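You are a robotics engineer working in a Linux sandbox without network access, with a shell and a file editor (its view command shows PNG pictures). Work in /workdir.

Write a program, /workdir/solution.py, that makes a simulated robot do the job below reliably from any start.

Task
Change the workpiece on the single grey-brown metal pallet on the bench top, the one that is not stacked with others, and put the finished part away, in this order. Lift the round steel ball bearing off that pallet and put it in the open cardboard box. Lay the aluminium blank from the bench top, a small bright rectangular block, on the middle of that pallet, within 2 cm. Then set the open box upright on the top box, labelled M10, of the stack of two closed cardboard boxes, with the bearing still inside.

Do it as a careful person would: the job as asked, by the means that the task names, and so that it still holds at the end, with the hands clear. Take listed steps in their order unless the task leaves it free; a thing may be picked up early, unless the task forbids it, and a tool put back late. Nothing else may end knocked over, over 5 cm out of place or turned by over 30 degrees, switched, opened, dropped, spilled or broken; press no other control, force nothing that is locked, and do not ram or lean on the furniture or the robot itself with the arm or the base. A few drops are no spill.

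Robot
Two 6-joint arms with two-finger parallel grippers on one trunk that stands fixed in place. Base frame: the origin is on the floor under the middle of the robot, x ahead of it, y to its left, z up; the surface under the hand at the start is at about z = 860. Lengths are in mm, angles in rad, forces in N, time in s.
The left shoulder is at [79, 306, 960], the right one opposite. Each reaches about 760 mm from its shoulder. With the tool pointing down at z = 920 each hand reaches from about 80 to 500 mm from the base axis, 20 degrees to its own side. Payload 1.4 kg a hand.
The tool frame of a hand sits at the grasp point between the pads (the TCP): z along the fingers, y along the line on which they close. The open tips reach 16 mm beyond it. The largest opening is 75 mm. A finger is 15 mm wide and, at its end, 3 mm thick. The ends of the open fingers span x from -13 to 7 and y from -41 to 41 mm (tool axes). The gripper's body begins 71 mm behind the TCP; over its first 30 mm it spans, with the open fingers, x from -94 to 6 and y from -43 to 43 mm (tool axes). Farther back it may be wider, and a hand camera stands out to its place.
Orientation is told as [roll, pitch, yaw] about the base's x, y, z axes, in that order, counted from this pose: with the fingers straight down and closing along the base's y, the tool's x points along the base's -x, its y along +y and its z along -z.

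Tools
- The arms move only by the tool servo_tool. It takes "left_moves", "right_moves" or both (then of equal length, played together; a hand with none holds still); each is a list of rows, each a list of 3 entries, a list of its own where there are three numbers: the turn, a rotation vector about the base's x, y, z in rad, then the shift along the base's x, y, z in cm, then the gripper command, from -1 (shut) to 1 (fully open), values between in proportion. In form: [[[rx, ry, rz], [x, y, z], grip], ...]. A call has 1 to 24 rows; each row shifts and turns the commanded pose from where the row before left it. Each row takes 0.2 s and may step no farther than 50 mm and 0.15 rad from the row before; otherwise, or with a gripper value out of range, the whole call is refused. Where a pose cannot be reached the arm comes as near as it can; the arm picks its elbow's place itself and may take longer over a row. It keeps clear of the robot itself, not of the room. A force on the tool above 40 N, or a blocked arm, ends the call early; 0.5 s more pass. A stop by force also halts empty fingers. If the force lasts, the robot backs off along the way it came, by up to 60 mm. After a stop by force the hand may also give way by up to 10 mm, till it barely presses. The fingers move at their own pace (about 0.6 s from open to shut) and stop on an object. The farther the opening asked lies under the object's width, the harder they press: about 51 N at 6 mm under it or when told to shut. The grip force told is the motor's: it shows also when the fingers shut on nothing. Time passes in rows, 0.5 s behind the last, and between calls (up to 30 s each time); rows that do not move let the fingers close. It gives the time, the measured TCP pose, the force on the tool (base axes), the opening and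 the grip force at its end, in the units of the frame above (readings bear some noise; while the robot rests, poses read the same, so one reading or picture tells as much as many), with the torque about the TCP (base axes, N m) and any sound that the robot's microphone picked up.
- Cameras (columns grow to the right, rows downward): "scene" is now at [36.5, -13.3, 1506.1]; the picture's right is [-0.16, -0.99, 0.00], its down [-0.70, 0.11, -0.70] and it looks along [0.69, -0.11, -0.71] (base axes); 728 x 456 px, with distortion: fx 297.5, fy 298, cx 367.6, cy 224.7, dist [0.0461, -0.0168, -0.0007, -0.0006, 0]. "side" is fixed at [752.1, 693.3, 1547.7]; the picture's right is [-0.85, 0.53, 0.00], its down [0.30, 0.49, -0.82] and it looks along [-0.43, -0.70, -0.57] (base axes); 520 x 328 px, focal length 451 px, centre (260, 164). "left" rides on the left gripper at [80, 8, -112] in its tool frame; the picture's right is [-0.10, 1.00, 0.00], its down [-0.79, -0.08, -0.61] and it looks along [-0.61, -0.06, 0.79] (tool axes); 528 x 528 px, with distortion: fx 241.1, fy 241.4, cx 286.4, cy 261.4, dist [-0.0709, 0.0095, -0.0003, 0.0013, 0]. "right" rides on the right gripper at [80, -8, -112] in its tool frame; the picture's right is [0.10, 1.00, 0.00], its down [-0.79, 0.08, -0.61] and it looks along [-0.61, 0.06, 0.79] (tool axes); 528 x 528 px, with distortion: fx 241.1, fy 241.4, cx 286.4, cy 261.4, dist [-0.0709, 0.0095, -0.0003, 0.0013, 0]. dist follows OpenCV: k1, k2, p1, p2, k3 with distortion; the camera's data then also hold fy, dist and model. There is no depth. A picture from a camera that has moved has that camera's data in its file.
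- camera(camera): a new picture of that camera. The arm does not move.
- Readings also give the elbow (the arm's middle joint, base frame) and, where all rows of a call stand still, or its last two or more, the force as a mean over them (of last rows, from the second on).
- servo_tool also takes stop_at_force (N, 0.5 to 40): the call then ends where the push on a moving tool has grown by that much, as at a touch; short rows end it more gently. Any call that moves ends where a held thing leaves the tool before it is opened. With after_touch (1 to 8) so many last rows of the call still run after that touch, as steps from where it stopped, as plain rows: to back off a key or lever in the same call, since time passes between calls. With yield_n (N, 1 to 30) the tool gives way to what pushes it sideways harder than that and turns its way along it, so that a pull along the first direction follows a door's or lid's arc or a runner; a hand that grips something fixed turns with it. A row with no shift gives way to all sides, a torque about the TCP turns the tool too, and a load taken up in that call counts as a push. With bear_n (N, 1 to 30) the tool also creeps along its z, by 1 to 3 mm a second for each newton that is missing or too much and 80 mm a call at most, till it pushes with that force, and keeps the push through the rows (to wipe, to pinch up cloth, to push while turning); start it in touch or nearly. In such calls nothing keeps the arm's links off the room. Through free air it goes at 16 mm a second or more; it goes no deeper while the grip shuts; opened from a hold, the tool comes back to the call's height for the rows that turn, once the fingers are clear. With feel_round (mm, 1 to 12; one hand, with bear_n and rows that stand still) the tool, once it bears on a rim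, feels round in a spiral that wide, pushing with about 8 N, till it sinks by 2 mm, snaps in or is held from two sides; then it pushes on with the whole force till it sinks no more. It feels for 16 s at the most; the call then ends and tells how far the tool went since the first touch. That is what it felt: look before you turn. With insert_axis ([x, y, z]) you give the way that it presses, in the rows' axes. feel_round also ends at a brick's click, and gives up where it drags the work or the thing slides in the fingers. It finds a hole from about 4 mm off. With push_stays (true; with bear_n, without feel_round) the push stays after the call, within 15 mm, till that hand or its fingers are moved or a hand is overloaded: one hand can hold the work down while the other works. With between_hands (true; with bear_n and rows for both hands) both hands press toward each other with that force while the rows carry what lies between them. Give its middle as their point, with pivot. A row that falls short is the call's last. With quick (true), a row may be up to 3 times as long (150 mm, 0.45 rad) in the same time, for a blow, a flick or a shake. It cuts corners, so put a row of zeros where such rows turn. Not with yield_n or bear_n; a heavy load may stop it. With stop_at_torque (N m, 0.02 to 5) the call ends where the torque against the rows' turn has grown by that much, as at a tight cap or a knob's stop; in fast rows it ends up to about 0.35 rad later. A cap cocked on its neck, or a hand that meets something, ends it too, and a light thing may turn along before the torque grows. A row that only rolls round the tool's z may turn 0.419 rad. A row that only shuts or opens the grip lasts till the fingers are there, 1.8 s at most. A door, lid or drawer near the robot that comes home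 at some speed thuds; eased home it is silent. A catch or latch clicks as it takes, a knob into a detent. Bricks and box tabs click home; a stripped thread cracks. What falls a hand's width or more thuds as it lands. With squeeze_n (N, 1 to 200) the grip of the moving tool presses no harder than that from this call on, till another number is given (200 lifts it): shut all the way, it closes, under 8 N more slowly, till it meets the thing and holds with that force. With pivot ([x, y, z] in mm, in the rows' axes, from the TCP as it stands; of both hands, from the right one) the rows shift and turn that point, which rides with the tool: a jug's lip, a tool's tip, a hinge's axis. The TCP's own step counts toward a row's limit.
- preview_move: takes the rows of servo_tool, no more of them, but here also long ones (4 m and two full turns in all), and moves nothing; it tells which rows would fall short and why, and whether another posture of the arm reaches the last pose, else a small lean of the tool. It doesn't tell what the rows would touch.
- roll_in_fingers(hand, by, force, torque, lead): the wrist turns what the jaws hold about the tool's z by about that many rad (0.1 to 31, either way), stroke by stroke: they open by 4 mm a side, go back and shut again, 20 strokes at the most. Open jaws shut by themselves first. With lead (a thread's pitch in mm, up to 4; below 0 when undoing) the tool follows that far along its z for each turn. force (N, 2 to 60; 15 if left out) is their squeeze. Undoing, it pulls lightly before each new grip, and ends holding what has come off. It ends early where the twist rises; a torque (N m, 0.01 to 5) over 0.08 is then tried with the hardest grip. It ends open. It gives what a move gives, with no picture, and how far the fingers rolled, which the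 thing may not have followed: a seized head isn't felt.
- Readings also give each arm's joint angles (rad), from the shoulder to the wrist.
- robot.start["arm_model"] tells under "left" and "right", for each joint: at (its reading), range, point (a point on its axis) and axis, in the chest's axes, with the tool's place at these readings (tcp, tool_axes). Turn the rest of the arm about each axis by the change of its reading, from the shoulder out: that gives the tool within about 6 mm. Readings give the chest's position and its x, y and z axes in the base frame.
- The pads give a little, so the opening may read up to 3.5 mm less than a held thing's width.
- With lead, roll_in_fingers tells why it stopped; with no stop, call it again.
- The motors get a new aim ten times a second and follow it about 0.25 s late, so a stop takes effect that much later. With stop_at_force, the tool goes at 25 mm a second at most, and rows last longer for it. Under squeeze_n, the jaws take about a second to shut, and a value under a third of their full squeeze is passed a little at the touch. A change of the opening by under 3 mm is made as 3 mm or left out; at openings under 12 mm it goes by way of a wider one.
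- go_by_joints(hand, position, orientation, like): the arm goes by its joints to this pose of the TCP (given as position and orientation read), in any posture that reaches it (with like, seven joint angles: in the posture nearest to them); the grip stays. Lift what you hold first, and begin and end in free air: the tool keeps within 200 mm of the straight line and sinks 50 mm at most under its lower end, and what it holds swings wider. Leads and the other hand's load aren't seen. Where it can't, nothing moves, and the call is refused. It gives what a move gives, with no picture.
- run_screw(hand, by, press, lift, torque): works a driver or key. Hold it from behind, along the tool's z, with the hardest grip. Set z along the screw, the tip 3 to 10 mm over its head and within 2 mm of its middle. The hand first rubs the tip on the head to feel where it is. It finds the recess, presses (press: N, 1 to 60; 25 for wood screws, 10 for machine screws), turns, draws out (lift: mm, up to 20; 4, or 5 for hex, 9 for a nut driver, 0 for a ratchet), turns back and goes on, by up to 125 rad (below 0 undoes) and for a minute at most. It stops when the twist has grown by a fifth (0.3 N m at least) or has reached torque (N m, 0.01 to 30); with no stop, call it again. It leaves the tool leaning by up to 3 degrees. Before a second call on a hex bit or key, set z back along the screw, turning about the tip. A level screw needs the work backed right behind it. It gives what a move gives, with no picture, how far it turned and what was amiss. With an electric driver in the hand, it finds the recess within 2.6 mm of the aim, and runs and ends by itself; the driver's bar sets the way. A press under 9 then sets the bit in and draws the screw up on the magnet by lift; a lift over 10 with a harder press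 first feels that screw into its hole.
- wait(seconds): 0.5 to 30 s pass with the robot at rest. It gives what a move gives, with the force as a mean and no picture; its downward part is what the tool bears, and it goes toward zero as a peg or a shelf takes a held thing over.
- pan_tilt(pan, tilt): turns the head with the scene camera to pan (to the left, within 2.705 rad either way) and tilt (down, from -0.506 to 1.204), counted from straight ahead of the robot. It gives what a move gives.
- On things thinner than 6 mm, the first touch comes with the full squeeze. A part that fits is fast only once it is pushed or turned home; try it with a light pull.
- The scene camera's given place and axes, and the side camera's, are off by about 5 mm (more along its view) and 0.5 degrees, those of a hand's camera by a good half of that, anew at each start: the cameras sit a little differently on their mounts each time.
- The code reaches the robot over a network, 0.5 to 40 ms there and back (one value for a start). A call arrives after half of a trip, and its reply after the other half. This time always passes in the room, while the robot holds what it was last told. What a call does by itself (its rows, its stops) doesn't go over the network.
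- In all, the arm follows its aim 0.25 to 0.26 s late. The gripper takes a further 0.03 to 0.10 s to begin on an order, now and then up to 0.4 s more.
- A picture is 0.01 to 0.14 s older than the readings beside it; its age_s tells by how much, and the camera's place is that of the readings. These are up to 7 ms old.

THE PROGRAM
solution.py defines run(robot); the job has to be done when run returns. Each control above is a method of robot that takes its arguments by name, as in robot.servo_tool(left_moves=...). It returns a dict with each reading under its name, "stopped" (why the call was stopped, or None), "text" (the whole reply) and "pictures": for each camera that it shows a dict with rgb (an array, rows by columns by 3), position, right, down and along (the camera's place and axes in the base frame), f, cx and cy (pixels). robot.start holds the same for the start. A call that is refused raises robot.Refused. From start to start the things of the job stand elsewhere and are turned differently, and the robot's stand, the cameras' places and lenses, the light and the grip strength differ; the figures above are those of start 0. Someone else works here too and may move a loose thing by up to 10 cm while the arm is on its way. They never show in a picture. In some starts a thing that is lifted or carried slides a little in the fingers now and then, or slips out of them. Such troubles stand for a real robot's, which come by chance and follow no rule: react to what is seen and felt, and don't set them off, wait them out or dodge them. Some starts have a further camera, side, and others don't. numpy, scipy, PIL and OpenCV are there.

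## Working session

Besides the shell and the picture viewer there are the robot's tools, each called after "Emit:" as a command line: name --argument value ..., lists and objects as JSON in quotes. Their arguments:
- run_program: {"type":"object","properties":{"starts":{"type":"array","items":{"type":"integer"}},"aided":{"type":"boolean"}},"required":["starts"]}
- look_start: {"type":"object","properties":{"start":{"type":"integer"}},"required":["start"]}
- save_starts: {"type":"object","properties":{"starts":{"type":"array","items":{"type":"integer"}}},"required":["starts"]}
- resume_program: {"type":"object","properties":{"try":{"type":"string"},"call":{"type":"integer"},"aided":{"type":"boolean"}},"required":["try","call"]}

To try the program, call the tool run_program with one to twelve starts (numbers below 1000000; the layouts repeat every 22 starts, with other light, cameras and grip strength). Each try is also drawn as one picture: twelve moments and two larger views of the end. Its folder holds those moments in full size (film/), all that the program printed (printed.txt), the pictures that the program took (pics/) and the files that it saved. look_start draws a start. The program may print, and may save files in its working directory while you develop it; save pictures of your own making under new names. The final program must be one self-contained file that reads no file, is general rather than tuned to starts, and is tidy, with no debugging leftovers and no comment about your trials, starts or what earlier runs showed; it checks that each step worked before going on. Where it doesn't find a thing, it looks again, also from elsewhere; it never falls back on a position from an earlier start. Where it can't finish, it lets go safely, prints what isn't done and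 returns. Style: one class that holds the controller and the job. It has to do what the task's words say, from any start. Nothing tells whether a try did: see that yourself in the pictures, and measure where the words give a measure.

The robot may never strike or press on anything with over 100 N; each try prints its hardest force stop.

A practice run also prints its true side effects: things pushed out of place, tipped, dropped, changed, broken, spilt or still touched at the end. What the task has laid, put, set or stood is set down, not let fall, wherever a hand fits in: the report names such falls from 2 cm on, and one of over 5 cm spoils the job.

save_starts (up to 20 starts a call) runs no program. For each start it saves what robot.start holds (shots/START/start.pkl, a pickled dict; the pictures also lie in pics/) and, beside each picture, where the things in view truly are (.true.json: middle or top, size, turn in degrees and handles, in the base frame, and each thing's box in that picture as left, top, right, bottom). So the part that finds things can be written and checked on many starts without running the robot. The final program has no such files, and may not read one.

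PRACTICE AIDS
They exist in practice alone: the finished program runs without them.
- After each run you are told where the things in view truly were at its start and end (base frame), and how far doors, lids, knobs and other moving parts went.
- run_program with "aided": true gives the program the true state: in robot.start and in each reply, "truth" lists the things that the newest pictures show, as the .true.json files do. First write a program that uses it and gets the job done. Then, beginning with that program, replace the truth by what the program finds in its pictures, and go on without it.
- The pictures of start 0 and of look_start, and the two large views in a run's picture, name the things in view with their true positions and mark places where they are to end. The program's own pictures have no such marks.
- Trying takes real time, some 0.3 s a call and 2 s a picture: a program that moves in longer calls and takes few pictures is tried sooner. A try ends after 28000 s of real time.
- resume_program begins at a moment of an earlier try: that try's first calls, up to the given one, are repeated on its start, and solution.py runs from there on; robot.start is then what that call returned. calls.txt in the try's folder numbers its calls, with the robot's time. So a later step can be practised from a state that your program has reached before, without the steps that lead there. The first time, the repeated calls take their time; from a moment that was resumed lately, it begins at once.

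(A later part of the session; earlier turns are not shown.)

```bash
cd /workdir; ls; ls dev; wc -l dev/*.py; cat dev/p1_head.py
```

```text
dev
kin0.py
lib0.py
mont.py
pics
runs
shots
solution.py
start0
v
base.py
cal0.py
ex1.py
ex2.py
ex3.py
f0.py
fit0.py
g0.py
p1_head.py
p2_see.py
p3_plan.py
t_find.py
t_hand.py
t_plan.py
vis0.py
   49 dev/base.py
   24 dev/cal0.py
   32 dev/ex1.py
   20 dev/ex2.py
   24 dev/ex3.py
   25 dev/f0.py
   87 dev/fit0.py
   20 dev/g0.py
  293 dev/p1_head.py
  345 dev/p2_see.py
  268 dev/p3_plan.py
   23 dev/t_find.py
   32 dev/t_hand.py
   26 dev/t_plan.py
   21 dev/vis0.py
 1289 total
"""Change the workpiece on the single pallet and put the finished part away.

The head camera finds the things; the hand cameras refine their places and, in the
same filter, the errors of the arms and of the camera mounts.  Every move is checked
against a model of the arm and the things, and every step is checked in a picture.
Lengths are in mm, angles in rad, poses are 4 x 4 matrices in the base frame.
"""
from types import SimpleNamespace

import cv2
import numpy as np
from scipy.spatial.transform import Rotation

DEG = np.pi / 180
BENCH = 860.0
SIDES = {"left": 1, "right": -1}
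FULL_OPENING = 75.0
FINGERS_DOWN = np.diag([-1.0, 1.0, -1.0])

# Arm: base turn, shoulder, elbow, wrist pitch, wrist yaw, roll.
UPPER_ARM, FOREARM, WRIST = 264.0, np.array([245.0, 0.0, 60.0]), 74.0
WRIST_TO_TCP = np.array([44.0, 0.0, 166.3])
JOINT_LOW = np.array([-2.5, -1.5, 0.52, -1.53, -1.53, -2.05])
JOINT_HIGH = np.array([2.5, 2.05, 3.0, 1.53, 1.53, 2.05])

# Cross sections of the hand in tool axes: z, x from, x to, and thickness or half width.
FINGER = [(16, -5, 5, 3), (0, -18, 5, 8), (-20, -34, 5, 15), (-42, -62, 5, 25),
          (-55, -95, 5, 37), (-71, -95, 5, 37)]
PALM = [(-71, -94, 6, 45), (-101, -94, 6, 45), (-102, -74, -14, 30), (-150, -74, -14, 30)]
# Outline of a finger as its own camera sees it: x, distance from the pad, z.
FINGER_INNER = [(0, 0, 16.4), (-16, 0, 1.4), (-27, 0, -13.6), (-40.5, 0, -33.6)]
FINGER_OUTER = [(3, 5.5, 12.4), (3, 8.5, -3.6), (3, 15.6, -23.6), (3, 24, -43.6)]

# Length, width and height of the things; their frames lie in the middle of their foot.
SIZES = {"box": (200, 160, 80), "top box": (200, 130, 70), "lower box": (200, 130, 70),
         "pallet": (215, 200, 32), "blank": (60, 40, 20), "bearing": (52, 52, 15)}
WALL = 4.0
PALLET_CHAMFER = 21.0
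SEAL_RADII = (16.5, 22.3)

# Grasps: the lowest corner of a fingertip and the spot that pinches small things, in tool axes.
TIP, PINCH = np.array([4.0, 0.0, 16.0]), np.array([-3.0, 0.0, 8.0])
TIP_GAP = {"bearing": 2.5, "blank": 4.0}
GRIP_DEPTH = 26.0
WALL_OPENING = 44.0
CARRY_GAP = 30.0


def turn(axis, angle):
    """Rotation matrices about axis 0, 1 or 2 for an angle or an array of angles."""
    angle = np.asarray(angle, float)
    i, j = (axis + 1) % 3, (axis + 2) % 3
    out = np.zeros(angle.shape + (3, 3))
    out[..., axis, axis] = 1
    out[..., i, i] = out[..., j, j] = np.cos(angle)
    out[..., j, i] = np.sin(angle)
    out[..., i, j] = -np.sin(angle)
    return out


def pose(place=(0, 0, 0), axes=np.eye(3)):
    place, axes = np.asarray(place, float), np.asarray(axes, float)
    out = np.zeros(np.broadcast_shapes(place.shape[:-1], axes.shape[:-2]) + (4, 4))
    out[..., :3, :3], out[..., :3, 3], out[..., 3, 3] = axes, place, 1
    return out


def tool_axes(heading, tilt):
    """Axes of a tool that closes level and leans by tilt from straight down toward heading."""
    return turn(2, heading) @ turn(1, -np.asarray(tilt)) @ FINGERS_DOWN


def nudged(frame, step):
    """The frame shifted by step[:3] and turned about its origin by step[3:]."""
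    return pose(frame[:3, 3] + step[:3], Rotation.from_rotvec(step[3:]).as_matrix() @ frame[:3, :3])


def difference(start, end):
    """The step that nudges start to end."""
    spin = Rotation.from_matrix(end[:3, :3] @ start[:3, :3].T).as_rotvec()
    return np.r_[end[:3, 3] - start[:3, 3], spin]


def raised(frame, height):
    return pose(np.multiply.outer(height, (0, 0, 1))) @ frame


def backed_off(tool, up, back=0.0, lean=0.0):
    """Tool poses lifted by up, drawn back against their heading and leaning further by lean."""
    ahead = np.cross(tool[..., :3, 1], (0, 0, 1))
    place = tool[..., :3, 3] + np.multiply.outer(up, (0, 0, 1)) - np.asarray(back)[..., None] * ahead
    return pose(place, tool[..., :3, :3] @ turn(1, -np.asarray(lean)))


def tilt_of(frame):
    """The angle between a frame's z and the vertical, up or down."""
    return np.arccos(np.minimum(np.abs(frame[..., 2, 2]), 1))


def yaw_of(frame):
    return np.arctan2(frame[..., 1, 0], frame[..., 0, 0])


def outward(frame, points):
    """Points given in the frame, in the base frame."""
    return np.asarray(points, float) @ np.swapaxes(frame[..., :3, :3], -1, -2) + frame[..., None, :3, 3]


def inward(frame, points):
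    """Points given in the base frame, in the frame."""
    return (np.asarray(points, float) - frame[..., None, :3, 3]) @ frame[..., :3, :3]


def unit(vectors):
    return vectors / np.maximum(np.linalg.norm(vectors, axis=-1, keepdims=True), 1e-9)


def arm_base(hand):
    return np.array([60.0, 300.0 * SIDES[hand], 960.0])


def forward(hand, joints):
    """Elbow, wrist pitch joint, wrist frame and tool pose at these joint angles."""
    swing, shoulder, elbow, pitch, yaw, roll = np.moveaxis(joints, -1, 0)
    plane = turn(2, swing)
    at_elbow = arm_base(hand) + plane @ [20, 0, 0] + plane @ turn(1, shoulder) @ [0, 0, UPPER_ARM]
    at_pitch = at_elbow + plane @ turn(1, shoulder + elbow - np.pi / 2) @ FOREARM
    link = plane @ turn(1, shoulder + elbow + pitch - np.pi)
    at_wrist = at_pitch + link @ [0, 0, -WRIST]
    axes = link @ turn(0, yaw) @ turn(2, roll) @ FINGERS_DOWN
    return at_elbow, at_pitch, pose(at_wrist, link), pose(at_wrist + axes @ WRIST_TO_TCP, axes)


def inverse(hand, tool):
    """Joint angles for tool poses; out of reach, the elbow angle falls under its range."""
    x, y, z = np.moveaxis(tool[..., :3, 3] - tool[..., :3, :3] @ WRIST_TO_TCP - arm_base(hand), -1, 0)
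    swing = np.arctan2(y, x)
    rest = turn(2, -swing) @ tool[..., :3, :3] @ FINGERS_DOWN
    lean = np.arctan2(rest[..., 0, 2], rest[..., 2, 2])
    out, up = np.hypot(x, y) - 20 + WRIST * np.sin(lean), z + WRIST * np.cos(lean)
    lower = np.linalg.norm(FOREARM)
    cosine = (out ** 2 + up ** 2 - UPPER_ARM ** 2 - lower ** 2) / (2 * UPPER_ARM * lower)
    bend = np.arccos(np.clip(cosine, -1, 1))
    shoulder = np.arctan2(out, up) - np.arctan2(lower * np.sin(bend), UPPER_ARM + lower * np.cos(bend))
    elbow = bend + np.arctan2(FOREARM[2], FOREARM[0])
    return np.stack([swing, shoulder, elbow, np.pi + lean - shoulder - elbow,
                     np.arcsin(np.clip(-rest[..., 1, 2], -1, 1)),
                     np.arctan2(rest[..., 1, 0], rest[..., 1, 1])], -1)


def rectangle(length, width):
    return np.array([(1, 1), (-1, 1), (-1, -1), (1, -1)]) * (length / 2, width / 2)


def circle(radius, count=24):
    angles = np.arange(count) * 2 * np.pi / count
    return radius * np.c_[np.cos(angles), np.sin(angles)]


def outline(name):
    """Corners of a thing as seen from above, counter-clockwise."""
    length, width, _ = SIZES[name]
    if name == "bearing":
        return circle(length / 2)
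    if name == "pallet":
        cut = 2 * PALLET_CHAMFER
        corners = np.r_[rectangle(length - cut, width), rectangle(length, width - cut)]
        return corners[np.argsort(np.arctan2(corners[:, 1], corners[:, 0]))]
    return rectangle(length, width)


def at_height(corners, z):
    return np.c_[corners, np.full(len(corners), float(z))]


def ring(corners, z):
    points = at_height(corners, z)
    return list(zip(points, np.roll(points, -1, 0)))


def posts(corners, low, high):
    return list(zip(at_height(corners, low), at_height(corners, high)))


def edge_samples(lines, spacing, dark_side=None):
    """Rows of point, piece of edge and, where known, the direction to the edge's dark side."""
    rows = []
    for start, end in np.array(lines, float):
        count = max(1, round(np.linalg.norm(end - start) / spacing))
        for share in (np.arange(count) + 0.5) / count:
            point = start + share * (end - start)
            rows.append([point, (end - start) / count, dark_side(point) if dark_side else np.zeros(3)])
    return np.array(rows)


def model_edges(name):
    length, width, height = SIZES[name]
    corners = outline(name)
    if name == "bearing":
        inner, outer = (ring(circle(radius), height) for radius in SEAL_RADII)
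        return np.r_[edge_samples(inner, 9, lambda p: unit(p * (1, 1, 0))),
                     edge_samples(outer, 9, lambda p: unit(p * (-1, -1, 0)))]
    lines = ring(corners, height)
    if name != "pallet":
        lines += ring(corners, 0) + posts(corners, 0, height)
    if name == "box":
        inside = rectangle(length - 2 * WALL, width - 2 * WALL)
        lines += ring(inside, height) + ring(inside, WALL) + posts(inside, WALL, height)
    return edge_samples(lines, 3 if name == "blank" else 7)


def finger_edges(opening):
    rows = []
    for side in (-1, 1):
        for line, inside in ((FINGER_INNER, (0, side, 0)), (FINGER_OUTER, (0, -side, 0))):
            points = (np.array(line, float) + (0, opening / 2, 0)) * (1, side, 1)
            rows.append(edge_samples(list(zip(points, points[1:])), 2.5, lambda _, way=inside: way))
    return np.concatenate(rows)


def model_blocks(name):
    """The thing as blocks: rows of middle and half size."""
    x, y, z = np.array(SIZES[name]) / 2
    w = WALL / 2
    if name == "box":
        return np.array([[(0, 0, w), (x, y, w)]] + [[(s * (x - w), 0, z), (w, y, z)] for s in (-1, 1)]
                        + [[(0, s * (y - w), z), (x, w, z)] for s in (-1, 1)])
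    if name == "pallet":
        return np.array([[(0, 0, z), (x - PALLET_CHAMFER, y, z)], [(0, 0, z), (x, y - PALLET_CHAMFER, z)]])
    return np.array([[(0, 0, z), (x, y, z)]])


def hand_sections(opening):
    """The two fingers and the palm, each as a stack of four-cornered cross sections."""
    def section(z, x0, x1, y0, y1):
        return [(x0, y0, z), (x1, y0, z), (x1, y1, z), (x0, y1, z)]
    fingers = [[section(z, x0, x1, side * opening / 2, side * (opening / 2 + thick))
                for z, x0, x1, thick in FINGER] for side in (-1, 1)]
    palm = [section(z, x0, x1, -half, half) for z, x0, x1, half in PALM]
    return [np.array(part, float) for part in fingers + [palm]]


def hand_points(opening):
    """Points all over the fingers and the palm, in tool axes."""
    points = []
    for part in hand_sections(opening):
        for near, far in zip(part, part[1:]):
            for share in np.linspace(0, 1, int(np.abs(far - near).max() / 16) + 1, endpoint=False):
                corners = near + share * (far - near)
                points += [corners, edge_samples(list(zip(corners, np.roll(corners, 1, 0))), 22)[:, 0]]
    return np.concatenate(points)


def body_points(name):
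    """Points on the foot and top outlines of a thing."""
    corners = outline(name)
    lines = ring(corners, 0) + ring(corners, SIZES[name][2])
    return np.r_[np.array(lines)[:, 0], edge_samples(lines, 16)[:, 0]]


def distance_to(name, frame, points):
    """Distance of points from a thing; negative inside it."""
    local = (points - frame[:3, 3]) @ frame[:3, :3]
    nearest = np.inf
    for middle, half in BLOCKS[name]:
        beyond = np.abs(local - middle) - half
        nearest = np.minimum(nearest, np.linalg.norm(np.maximum(beyond, 0), axis=-1) + np.minimum(beyond.max(-1), 0))
    return nearest


def line(start, end, count):
    """Poses on the straight way from start to end, both included."""
    step = difference(start, end)
    share = np.linspace(0, 1, count)[:, None]
    return pose(start[:3, 3] + share * step[:3], Rotation.from_rotvec(share * step[3:]).as_matrix() @ start[:3, :3])


def combinations(*choices):
    return [grid.ravel() for grid in np.meshgrid(*choices, indexing="ij")]


EDGES = {name: model_edges(name) for name in SIZES}
BLOCKS = {name: model_blocks(name) for name in SIZES}
BODIES = {name: body_points(name) for name in SIZES}

# The filter's state, six numbers to a slot, and how well each is known at first.
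SLOTS = ["head mount"] + [f"{hand} {part}" for hand in SIDES for part in ("joints", "drift", "mount")] + list(SIZES)
SLOT = {name: slice(6 * i, 6 * i + 6) for i, name in enumerate(SLOTS)}
FIRST_SPREAD = {"head mount": (5, 5, 8, 0.6 * DEG, 0.6 * DEG, 0.6 * DEG),
                "joints": np.array([0.7, 0.7, 1.0, 2.5, 2.5, 2.0]) * DEG,
                "drift": (5, 5, 7, 0.4 * DEG, 0.4 * DEG, 0.4 * DEG),
                "mount": (3, 3, 4, 0.35 * DEG, 0.35 * DEG, 0.35 * DEG)}
```

```bash
cd /workdir; cat dev/p2_see.py
```

```text
class Setback(Exception):
    """A step did not go as planned."""


class PalletChange:
    """The controller and the job."""

    def __init__(self, robot):
        self.robot = robot
        self.readings = dict(robot.start)
        self.random = np.random.default_rng(0)
        self.things = {}
        self.held = {hand: None for hand in SIDES}
        self.opening = {hand: self.readings[hand + "_gripper_width"] for hand in SIDES}
        self.errors = {name: np.zeros(6) for name in SLOTS if name not in SIZES}
        self.covariance = np.eye(6 * len(SLOTS))
        for name in self.errors:
            self.forget(name, FIRST_SPREAD.get(name, FIRST_SPREAD[name.split()[1]]))

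    # ------------------------------------------------------------------ what is known

    def forget(self, name, spread):
        """Cut a slot of the state loose from the others and give it this uncertainty."""
        slot = SLOT[name]
        self.covariance[slot, :] = self.covariance[:, slot] = 0
        self.covariance[slot, slot] = np.diag(np.square(spread))

    def loosen(self, name, spread):
        self.covariance[SLOT[name], SLOT[name]] += np.diag(np.square(spread))

    def suppose(self, name, frame, shift=12.0, spin=6 * DEG):
        """Take a thing to rest level at about this pose."""
        self.things[name] = pose(frame[:3, 3], turn(2, yaw_of(frame)))
        self.forget(name, (shift, shift, 0.4, 0.1 * DEG, 0.1 * DEG, spin))

    def read_pose(self, hand):
        axes = Rotation.from_euler("xyz", self.readings[hand + "_orientation"]).as_matrix()
        return pose(self.readings[hand + "_position"], axes @ FINGERS_DOWN)

    def true_pose(self, hand, read=None, errors=None):
        """Where the tool really is when its pose reads so."""
        read = self.read_pose(hand) if read is None else read
        errors = errors or self.errors
        joints = inverse(hand, read)
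        bend = difference(forward(hand, joints)[3], forward(hand, joints + errors[hand + " joints"])[3])
        return nudged(read, bend + errors[hand + " drift"])

    def reading_for(self, hand, target):
        """What the tool's pose has to read for the tool to be at target."""
        read = target
        for _ in range(4):
            read = nudged(read, difference(self.true_pose(hand, read), target))
        return read

    # ------------------------------------------------------------------ pictures

    def take_view(self, camera):
        picture = self.robot.camera(camera=camera)["pictures"][camera]
        light = np.log(cv2.GaussianBlur(picture["rgb"].astype(np.float32), (0, 0), 0.8) + 20)
        tones = np.dstack([light.mean(2), 1.5 * (light[..., 0] - light[..., 2])])
        axes = Rotation.from_matrix(np.array([picture["right"], picture["down"], picture["along"]]).T)
        view = SimpleNamespace(
            camera=camera, rgb=picture["rgb"], tones=tones,
            grain=float(np.median(np.linalg.norm(np.diff(tones, axis=1), axis=2))),
            given=pose(picture["position"], axes.as_matrix()),
            focal=np.array([picture["f"], picture.get("fy", picture["f"])]),
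            centre=np.array([picture["cx"], picture["cy"]]),
            distortion=np.array(picture.get("dist", np.zeros(5)), float))
        view.covered = self.robot_mask(view)
        return view

    def camera_pose(self, view, errors=None):
        errors = errors or self.errors
        if view.camera not in SIDES:
            return view.given @ nudged(np.eye(4), errors["head mount"])
        mount = np.linalg.inv(self.read_pose(view.camera)) @ view.given
        return self.true_pose(view.camera, errors=errors) @ mount @ nudged(np.eye(4), errors[view.camera + " mount"])

    @staticmethod
    def project(view, eye, points):
        """Pixels of base-frame points for a camera at the pose eye."""
        local = (points - eye[:3, 3]) @ eye[:3, :3]
        depth = np.maximum(local[..., 2], 1e-3)
        x, y = local[..., 0] / depth, local[..., 1] / depth
        k1, k2, p1, p2, k3 = view.distortion
        r2 = np.minimum(x * x + y * y, 3.0)
        gain = 1 + r2 * (k1 + r2 * (k2 + r2 * k3))
        bent = np.stack([x * gain + 2 * p1 * x * y + p2 * (r2 + 2 * x * x),
                         y * gain + 2 * p2 * x * y + p1 * (r2 + 2 * y * y)], -1)
        return np.clip(bent * view.focal + view.centre, -5000, 5000)

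    def robot_mask(self, view):
        """The pixels that the robot's own hands and arms cover."""
        mask = np.zeros(view.rgb.shape[:2], np.uint8)
        eye = self.camera_pose(view)
        for hand in SIDES:
            tool = self.true_pose(hand)
            for part in hand_sections(self.readings[hand + "_gripper_width"]):
                for near, far in zip(part, part[1:]):
                    corners = outward(tool, np.r_[near, far])
                    corners = corners[inward(eye, corners)[:, 2] > 15]
                    if len(corners) > 2:
                        pixels = self.project(view, eye, corners).astype(np.int32)
                        cv2.fillConvexPoly(mask, cv2.convexHull(pixels), 1)
            if hand != view.camera:
                middles, radii = self.arm_balls(hand, tool)
                for pixel, local, radius in zip(self.project(view, eye, middles), inward(eye, middles), radii):
                    if local[2] > max(2 * radius, 0.5 * np.hypot(*local[:2])):
                        cv2.circle(mask, (int(pixel[0]), int(pixel[1])), int(view.focal[0] * radius / local[2]), 1, -1)
        return cv2.dilate(mask, np.ones((9, 9), np.uint8)) > 0

    @staticmethod
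    def arm_balls(hand, tool):
        """Balls that enclose the arm, the wrist and the hand camera, at these tool poses."""
        elbow, pitch, wrist, _ = forward(hand, inverse(hand, tool))
        share = np.linspace(0, 1, 6)[:, None]
        camera = [(x, 8 * SIDES[hand] * x / 84, -119) for x in (0, 15, 30, 45, 60, 84)]
        middles = [arm_base(hand) + share * (elbow - arm_base(hand))[..., None, :],
                   elbow[..., None, :] + share * (pitch - elbow)[..., None, :],
                   outward(wrist, [(0, 0, 0), (0, 0, 37), (65, 0, 15)]), outward(tool, camera)]
        radii = [40, 40, 40, 40, 45, 60] + [55, 42, 36, 34, 34, 44] + [34, 38, 48] + [8] * 5 + [17]
        return np.concatenate(middles, -2), np.array(radii, float)

    # ------------------------------------------------------------------ fitting models to a picture

    @staticmethod
    def hidden(points, eye, frames):
        """Which points lie behind a thing as seen from the camera."""
        behind = np.zeros(len(points), bool)
        for name, frame in frames.items():
            local = inward(frame, points)
            way = inward(frame, eye[None, :3, 3]) - local
            way[np.abs(way) < 1e-6] = 1e-6
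            for middle, half in BLOCKS.get(name, ()):
                a, b = (middle - half + 0.3 - local) / way, (middle + half - 0.3 - local) / way
                behind |= np.maximum(np.minimum(a, b).max(1), 0) < np.minimum(np.maximum(a, b).min(1), 1)
        return behind

    def visible_edges(self, view, eye, frames, names):
        """The edge samples of these models that the camera can see, with their owners' numbers."""
        samples, owners = [], []
        for number, name in enumerate(names):
            rows = finger_edges(self.readings[view.camera + "_gripper_width"]) if name == "fingers" else EDGES[name]
            rows = rows @ frames[name][:3, :3].T
            rows[:, 0] += frames[name][:3, 3]
            local = inward(eye, rows[:, 0])
            pixels = self.project(view, eye, rows[:, 0])
            shown = (local[:, 2] > 20) & (np.hypot(local[:, 0], local[:, 1]) < 1.6 * local[:, 2])
            shown &= np.all((pixels > 4) & (pixels < np.array(view.covered.shape[::-1]) - 5), 1)
            if name != "fingers":
                shown[shown] = ~view.covered[pixels[shown, 1].astype(int), pixels[shown, 0].astype(int)]
            shown[shown] = ~self.hidden(rows[shown, 0], eye, frames)
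            samples.append(rows[shown])
            owners.append(np.full(shown.sum(), number))
        return np.concatenate(samples), np.concatenate(owners)

    def match_edges(self, view, eye, samples, reach):
        """Search across each edge sample, up to reach pixels, for the edge in the picture."""
        points = samples[:, 0]
        pixels = self.project(view, eye, points)
        piece = (self.project(view, eye, points + 0.01 * samples[:, 1]) - pixels) * 100
        along = unit(piece)
        across = along[:, ::-1] * (-1, 1)
        darker = np.sign(((self.project(view, eye, points + 0.01 * samples[:, 2]) - pixels) * across).sum(1))
        offsets = np.arange(-reach - 1, reach + 1.1, 0.5)
        profile = 0
        for aside in (-1.5, 0, 1.5):
            grid = ((pixels + aside * along)[:, None] + offsets[:, None] * across[:, None]).astype(np.float32)
            profile = profile + cv2.remap(view.tones, grid, None, cv2.INTER_LINEAR, borderMode=cv2.BORDER_REPLICATE) / 3
        slope, offsets = profile[:, 2:] - profile[:, :-2], offsets[1:-1]
        strength = np.where(darker[:, None] == 0, np.linalg.norm(slope, axis=2), -darker[:, None] * slope[..., 0])
        before, here, after = strength[:, :-2], strength[:, 1:-1], strength[:, 2:]
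        faint = max(0.015, 1.6 * view.grain)
        clarity = np.where((here >= before) & (here >= after) & (here > faint), here / (np.abs(here) + 3 * faint), 0)
        best = np.arange(len(points)), (clarity * np.exp(-0.5 * (offsets[1:-1] / reach) ** 2)).argmax(1)
        curve = np.minimum(before[best] - 2 * here[best] + after[best], -1e-6)
        miss = offsets[1:-1][best[1]] + np.clip(0.25 * (before[best] - after[best]) / curve, -0.25, 0.25)
        pull = np.stack([((self.project(view, eye, points + step) - pixels) * across).sum(1) / 0.01
                         for step in 0.01 * np.eye(3)], 1)
        return SimpleNamespace(miss=miss, clarity=clarity[best], pull=pull,
                               length=np.linalg.norm(piece, axis=1))

    def refine(self, view, names, frames, certainty, steps, reach):
        """Move the camera and the named models from these steps on till their edges fit."""
        for reach in [r for r in (24, 16, 10, 6, 4, 3, 3) if r <= max(reach, 4)] + [0]:
            moved = {**self.things, **{name: nudged(frame, step)
                                       for name, frame, step in zip(names, frames[1:], steps.reshape(-1, 6)[1:])}}
            eye = nudged(frames[0], steps[:6])
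            samples, owners = self.visible_edges(view, eye, moved, names)
            if len(samples) < 8:
                return None
            match = self.match_edges(view, eye, samples, reach or 3)
            tolerance = 0.6 + 0.3 * np.linalg.norm(match.pull, axis=1)
            if not reach:
                break
            effect = np.zeros((len(samples), len(steps)))
            effect[:, :6] = -np.c_[match.pull, np.cross(samples[:, 0] - eye[:3, 3], match.pull)]
            for number, name in enumerate(names):
                own = owners == number
                lever = samples[own, 0] - moved[name][:3, 3]
                effect[own, 6 * number + 6:6 * number + 12] = np.c_[match.pull[own], np.cross(lever, match.pull[own])]
            scale = np.maximum(tolerance, reach / 5)
            change = np.zeros(len(steps))
            for _ in range(6):
                weight = match.clarity * np.minimum(match.length / 8, 1) / (scale ** 2 + (match.miss - effect @ change) ** 2)
                information = effect.T @ (effect * weight[:, None]) + certainty
                change = np.linalg.solve(information, effect.T @ (weight * match.miss) - certainty @ steps)
            steps = steps + change
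        fits = (match.clarity > 0) * np.exp(-0.5 * (match.miss / (1.3 * tolerance)) ** 2)
        length = np.bincount(owners, match.length, len(names))
        share = np.bincount(owners, match.length * fits, len(names)) / np.maximum(length, 1)
        merit = (np.minimum(match.length / 8, 1) * fits * (0.5 + match.clarity)).sum() - 0.5 * steps @ certainty @ steps
        return SimpleNamespace(steps=steps, information=information, merit=merit,
                               share=dict(zip(names, share)), length=dict(zip(names, length)))

    def fit(self, view, names):
        """The best fit of the named things to a picture, given what is known so far."""
        def own_frames(errors):
            tool = [self.true_pose(view.camera, errors=errors)] if view.camera in SIDES else []
            return [self.camera_pose(view, errors)] + tool

        frames = own_frames(self.errors)
        link = np.zeros((6 * (len(frames) + len(names)), len(self.covariance)))
        for part in self.errors:
            if part.split()[0] == view.camera.replace("scene", "head"):
                for k, step in enumerate(1e-4 * np.eye(6)):
                    changed = own_frames({**self.errors, part: self.errors[part] + step})
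                    link[:6 * len(frames), SLOT[part].start + k] = np.concatenate(
                        [difference(a, b) for a, b in zip(frames, changed)]) / 1e-4
        for name in names:
            link[6 * len(frames):6 * len(frames) + 6, SLOT[name]] = np.eye(6)
            frames.append(self.things[name])
        names = ["fingers"] * (view.camera in SIDES) + list(names)
        prior = link @ self.covariance @ link.T
        prior += np.diag(np.tile([0.3 ** 2] * 3 + [(0.03 * DEG) ** 2] * 3, len(frames)))
        certainty = np.linalg.inv(prior)

        guesses = self.random.standard_normal((16, len(prior))) @ np.linalg.cholesky(prior).T
        guesses[0] = 0
        doubt = self.pixel_doubt(view, frames, guesses)
        tries = [self.refine(view, names, frames, certainty, guess, (2 + number % 2) * doubt)
                 for number, guess in enumerate(guesses[:int(np.clip(1.5 * doubt, 3, 16))])]
        best = max((found for found in tries if found), key=lambda found: found.merit, default=None)
        if best:
            best.gain, best.prior = self.covariance @ link.T @ certainty, prior
        return best

    def pixel_doubt(self, view, frames, guesses):
        """By how many pixels the least certain model in view may be off."""
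        doubt = 2.0
        for number, frame in enumerate(frames[1:], 1):
            local = inward(frames[0], frame[None, :3, 3])[0]
            if np.hypot(*local[:2]) < 1.3 * local[2]:
                pixels = [self.project(view, nudged(frames[0], guess[:6]), frame[:3, 3] + guess[6 * number:][:3])
                          for guess in guesses]
                doubt = max(doubt, np.linalg.norm(np.std(pixels, 0)))
        return doubt

    def accept(self, found):
        """Take a fit into the state."""
        change = found.gain @ found.steps
        self.covariance -= found.gain @ (found.prior - np.linalg.inv(found.information)) @ found.gain.T
        self.covariance = (self.covariance + self.covariance.T) / 2
        for name in self.errors:
            self.errors[name] = self.errors[name] + change[SLOT[name]]
        for name in self.things:
            self.things[name] = nudged(self.things[name], change[SLOT[name]])

    # ------------------------------------------------------------------ finding things from the head

    def top_view(self, view, height, middle=(600, 0), size=(720, 1240), scale=2.5):
        """The picture as seen from straight above on the plane at this height."""
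        x, y = (centre + np.arange(-span / 2, span / 2, scale) for centre, span in zip(middle, size))
        points = np.stack([*np.meshgrid(x, y, indexing="ij"), np.full((len(x), len(y)), float(height))], -1)
        grid = self.project(view, self.camera_pose(view), points).astype(np.float32)
        tones = cv2.remap(view.tones, grid, None, cv2.INTER_LINEAR, borderMode=cv2.BORDER_REPLICATE)
        shown = cv2.remap((~view.covered).astype(np.uint8), grid, None, cv2.INTER_NEAREST) > 0
        return SimpleNamespace(points=points, light=tones[..., 0], warmth=tones[..., 1], shown=shown, scale=scale)

    def bench_tone(self, view):
        """Lightness and warmth of the bare bench top."""
        top = self.top_view(view, BENCH, (600, 0), (360, 700), 5)
        light, warmth = top.light[top.shown], top.warmth[top.shown]
        cool = (warmth < np.percentile(warmth, 60)) & (light > np.percentile(light, 30))
        return np.median(light[cool]), np.median(warmth[cool])

    def candidates(self, view, name, foot, count=4):
        """The likeliest poses of a thing that stands at the height foot, by outline and colour."""
        top = self.top_view(view, foot + SIZES[name][2], scale=1.5 if name in ("blank", "bearing") else 3.0)
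        light, warmth = self.bench_tone(view)
        light, warmth = top.light - light, top.warmth - warmth
        reach = int(np.hypot(*SIZES[name][:2]) / 2 / top.scale) + 6
        if name == "bearing":
            scores = [self.ring_score(top, reach)]
        else:
            colour = {"pallet": np.clip(np.minimum(warmth - 0.1, 0.7 - warmth) / 0.08, -1, 1),
                      "blank": np.clip(np.minimum(light / 0.15, (0.3 - warmth) / 0.1), -1, 1)
                      }.get(name, np.clip((warmth - 0.6) / 0.1, -1, 1))
            scores = self.outline_scores(top, name, reach, (colour * top.shown).astype(np.float32))
        score, angle = np.max(scores, 0), np.argmax(scores, 0) * np.pi / len(scores)
        found = []
        for _ in range(count):
            row, column = np.unravel_index(score.argmax(), score.shape)
            found.append((score[row, column], pose((*top.points[row, column, :2], foot), turn(2, angle[row, column]))))
            cv2.circle(score, (int(column), int(row)), int(20 / top.scale), -9, -1)
        return found

    @staticmethod
    def outline_scores(top, name, reach, colour):
        """For each turn of a thing, how well its outline and colour suit each place of a top view."""
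        gx, gy = (np.dstack([cv2.Sobel(tone, cv2.CV_32F, dx, 1 - dx) for tone in (top.light, top.warmth)]) / 8
                  for dx in (0, 1))
        power = (gx ** 2 + gy ** 2).sum(2) + (0.012 * top.scale) ** 2
        lines = [cv2.GaussianBlur(part.sum(2) / power * top.shown, (0, 0), 1.0) for part in (gx ** 2 - gy ** 2, 2 * gx * gy)]
        rim = edge_samples(ring(outline(name), 0), top.scale / 2)
        scores = []
        for angle in np.arange(0, 180, 4) * DEG:
            points, pieces = rim[:, 0] @ turn(2, angle).T, rim[:, 1] @ turn(2, angle).T
            cells = np.round(points[:, :2] / top.scale).astype(int) + reach
            double = 2 * np.arctan2(pieces[:, 1], pieces[:, 0]) + np.pi
            kernels = np.zeros((3, 2 * reach + 1, 2 * reach + 1), np.float32)
            np.add.at(kernels[0], tuple(cells.T), np.cos(double) / len(cells))
            np.add.at(kernels[1], tuple(cells.T), np.sin(double) / len(cells))
            cv2.fillConvexPoly(kernels[2], cv2.convexHull(cells[:, ::-1].astype(np.int32)), 1)
            around = cv2.dilate(kernels[2], np.ones((9, 9), np.uint8)) - kernels[2]
            kernels[2] = 0.3 * kernels[2] / kernels[2].sum() - 0.15 * around / around.sum()
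            scores.append(sum(cv2.filter2D(image, -1, kernel) for image, kernel in zip(lines + [colour], kernels)))
        return scores

    @staticmethod
    def ring_score(top, reach):
        """How much each place of a top view looks like the middle of the bearing's dark seal."""
        x, y = np.mgrid[-reach:reach + 1, -reach:reach + 1] * top.scale
        radius, sector = np.hypot(x, y), np.floor(np.arctan2(y, x) / (np.pi / 4)) % 8
        inner, outer = SEAL_RADII

        def band(middle, part):
            kernel = (np.exp(-0.5 * ((radius - middle) / 1.0) ** 2) * (sector == part)).astype(np.float32)
            return cv2.filter2D(top.light, -1, kernel / kernel.sum())
        dips = []
        for part in range(8):
            seal = band((inner + outer) / 2, part)
            dips += [band(inner - 2.5, part) - seal, band(outer + 2.5, part) - seal]
        return np.mean(np.clip(np.array(dips) / 0.12, -1, 1), 0) * top.shown
```

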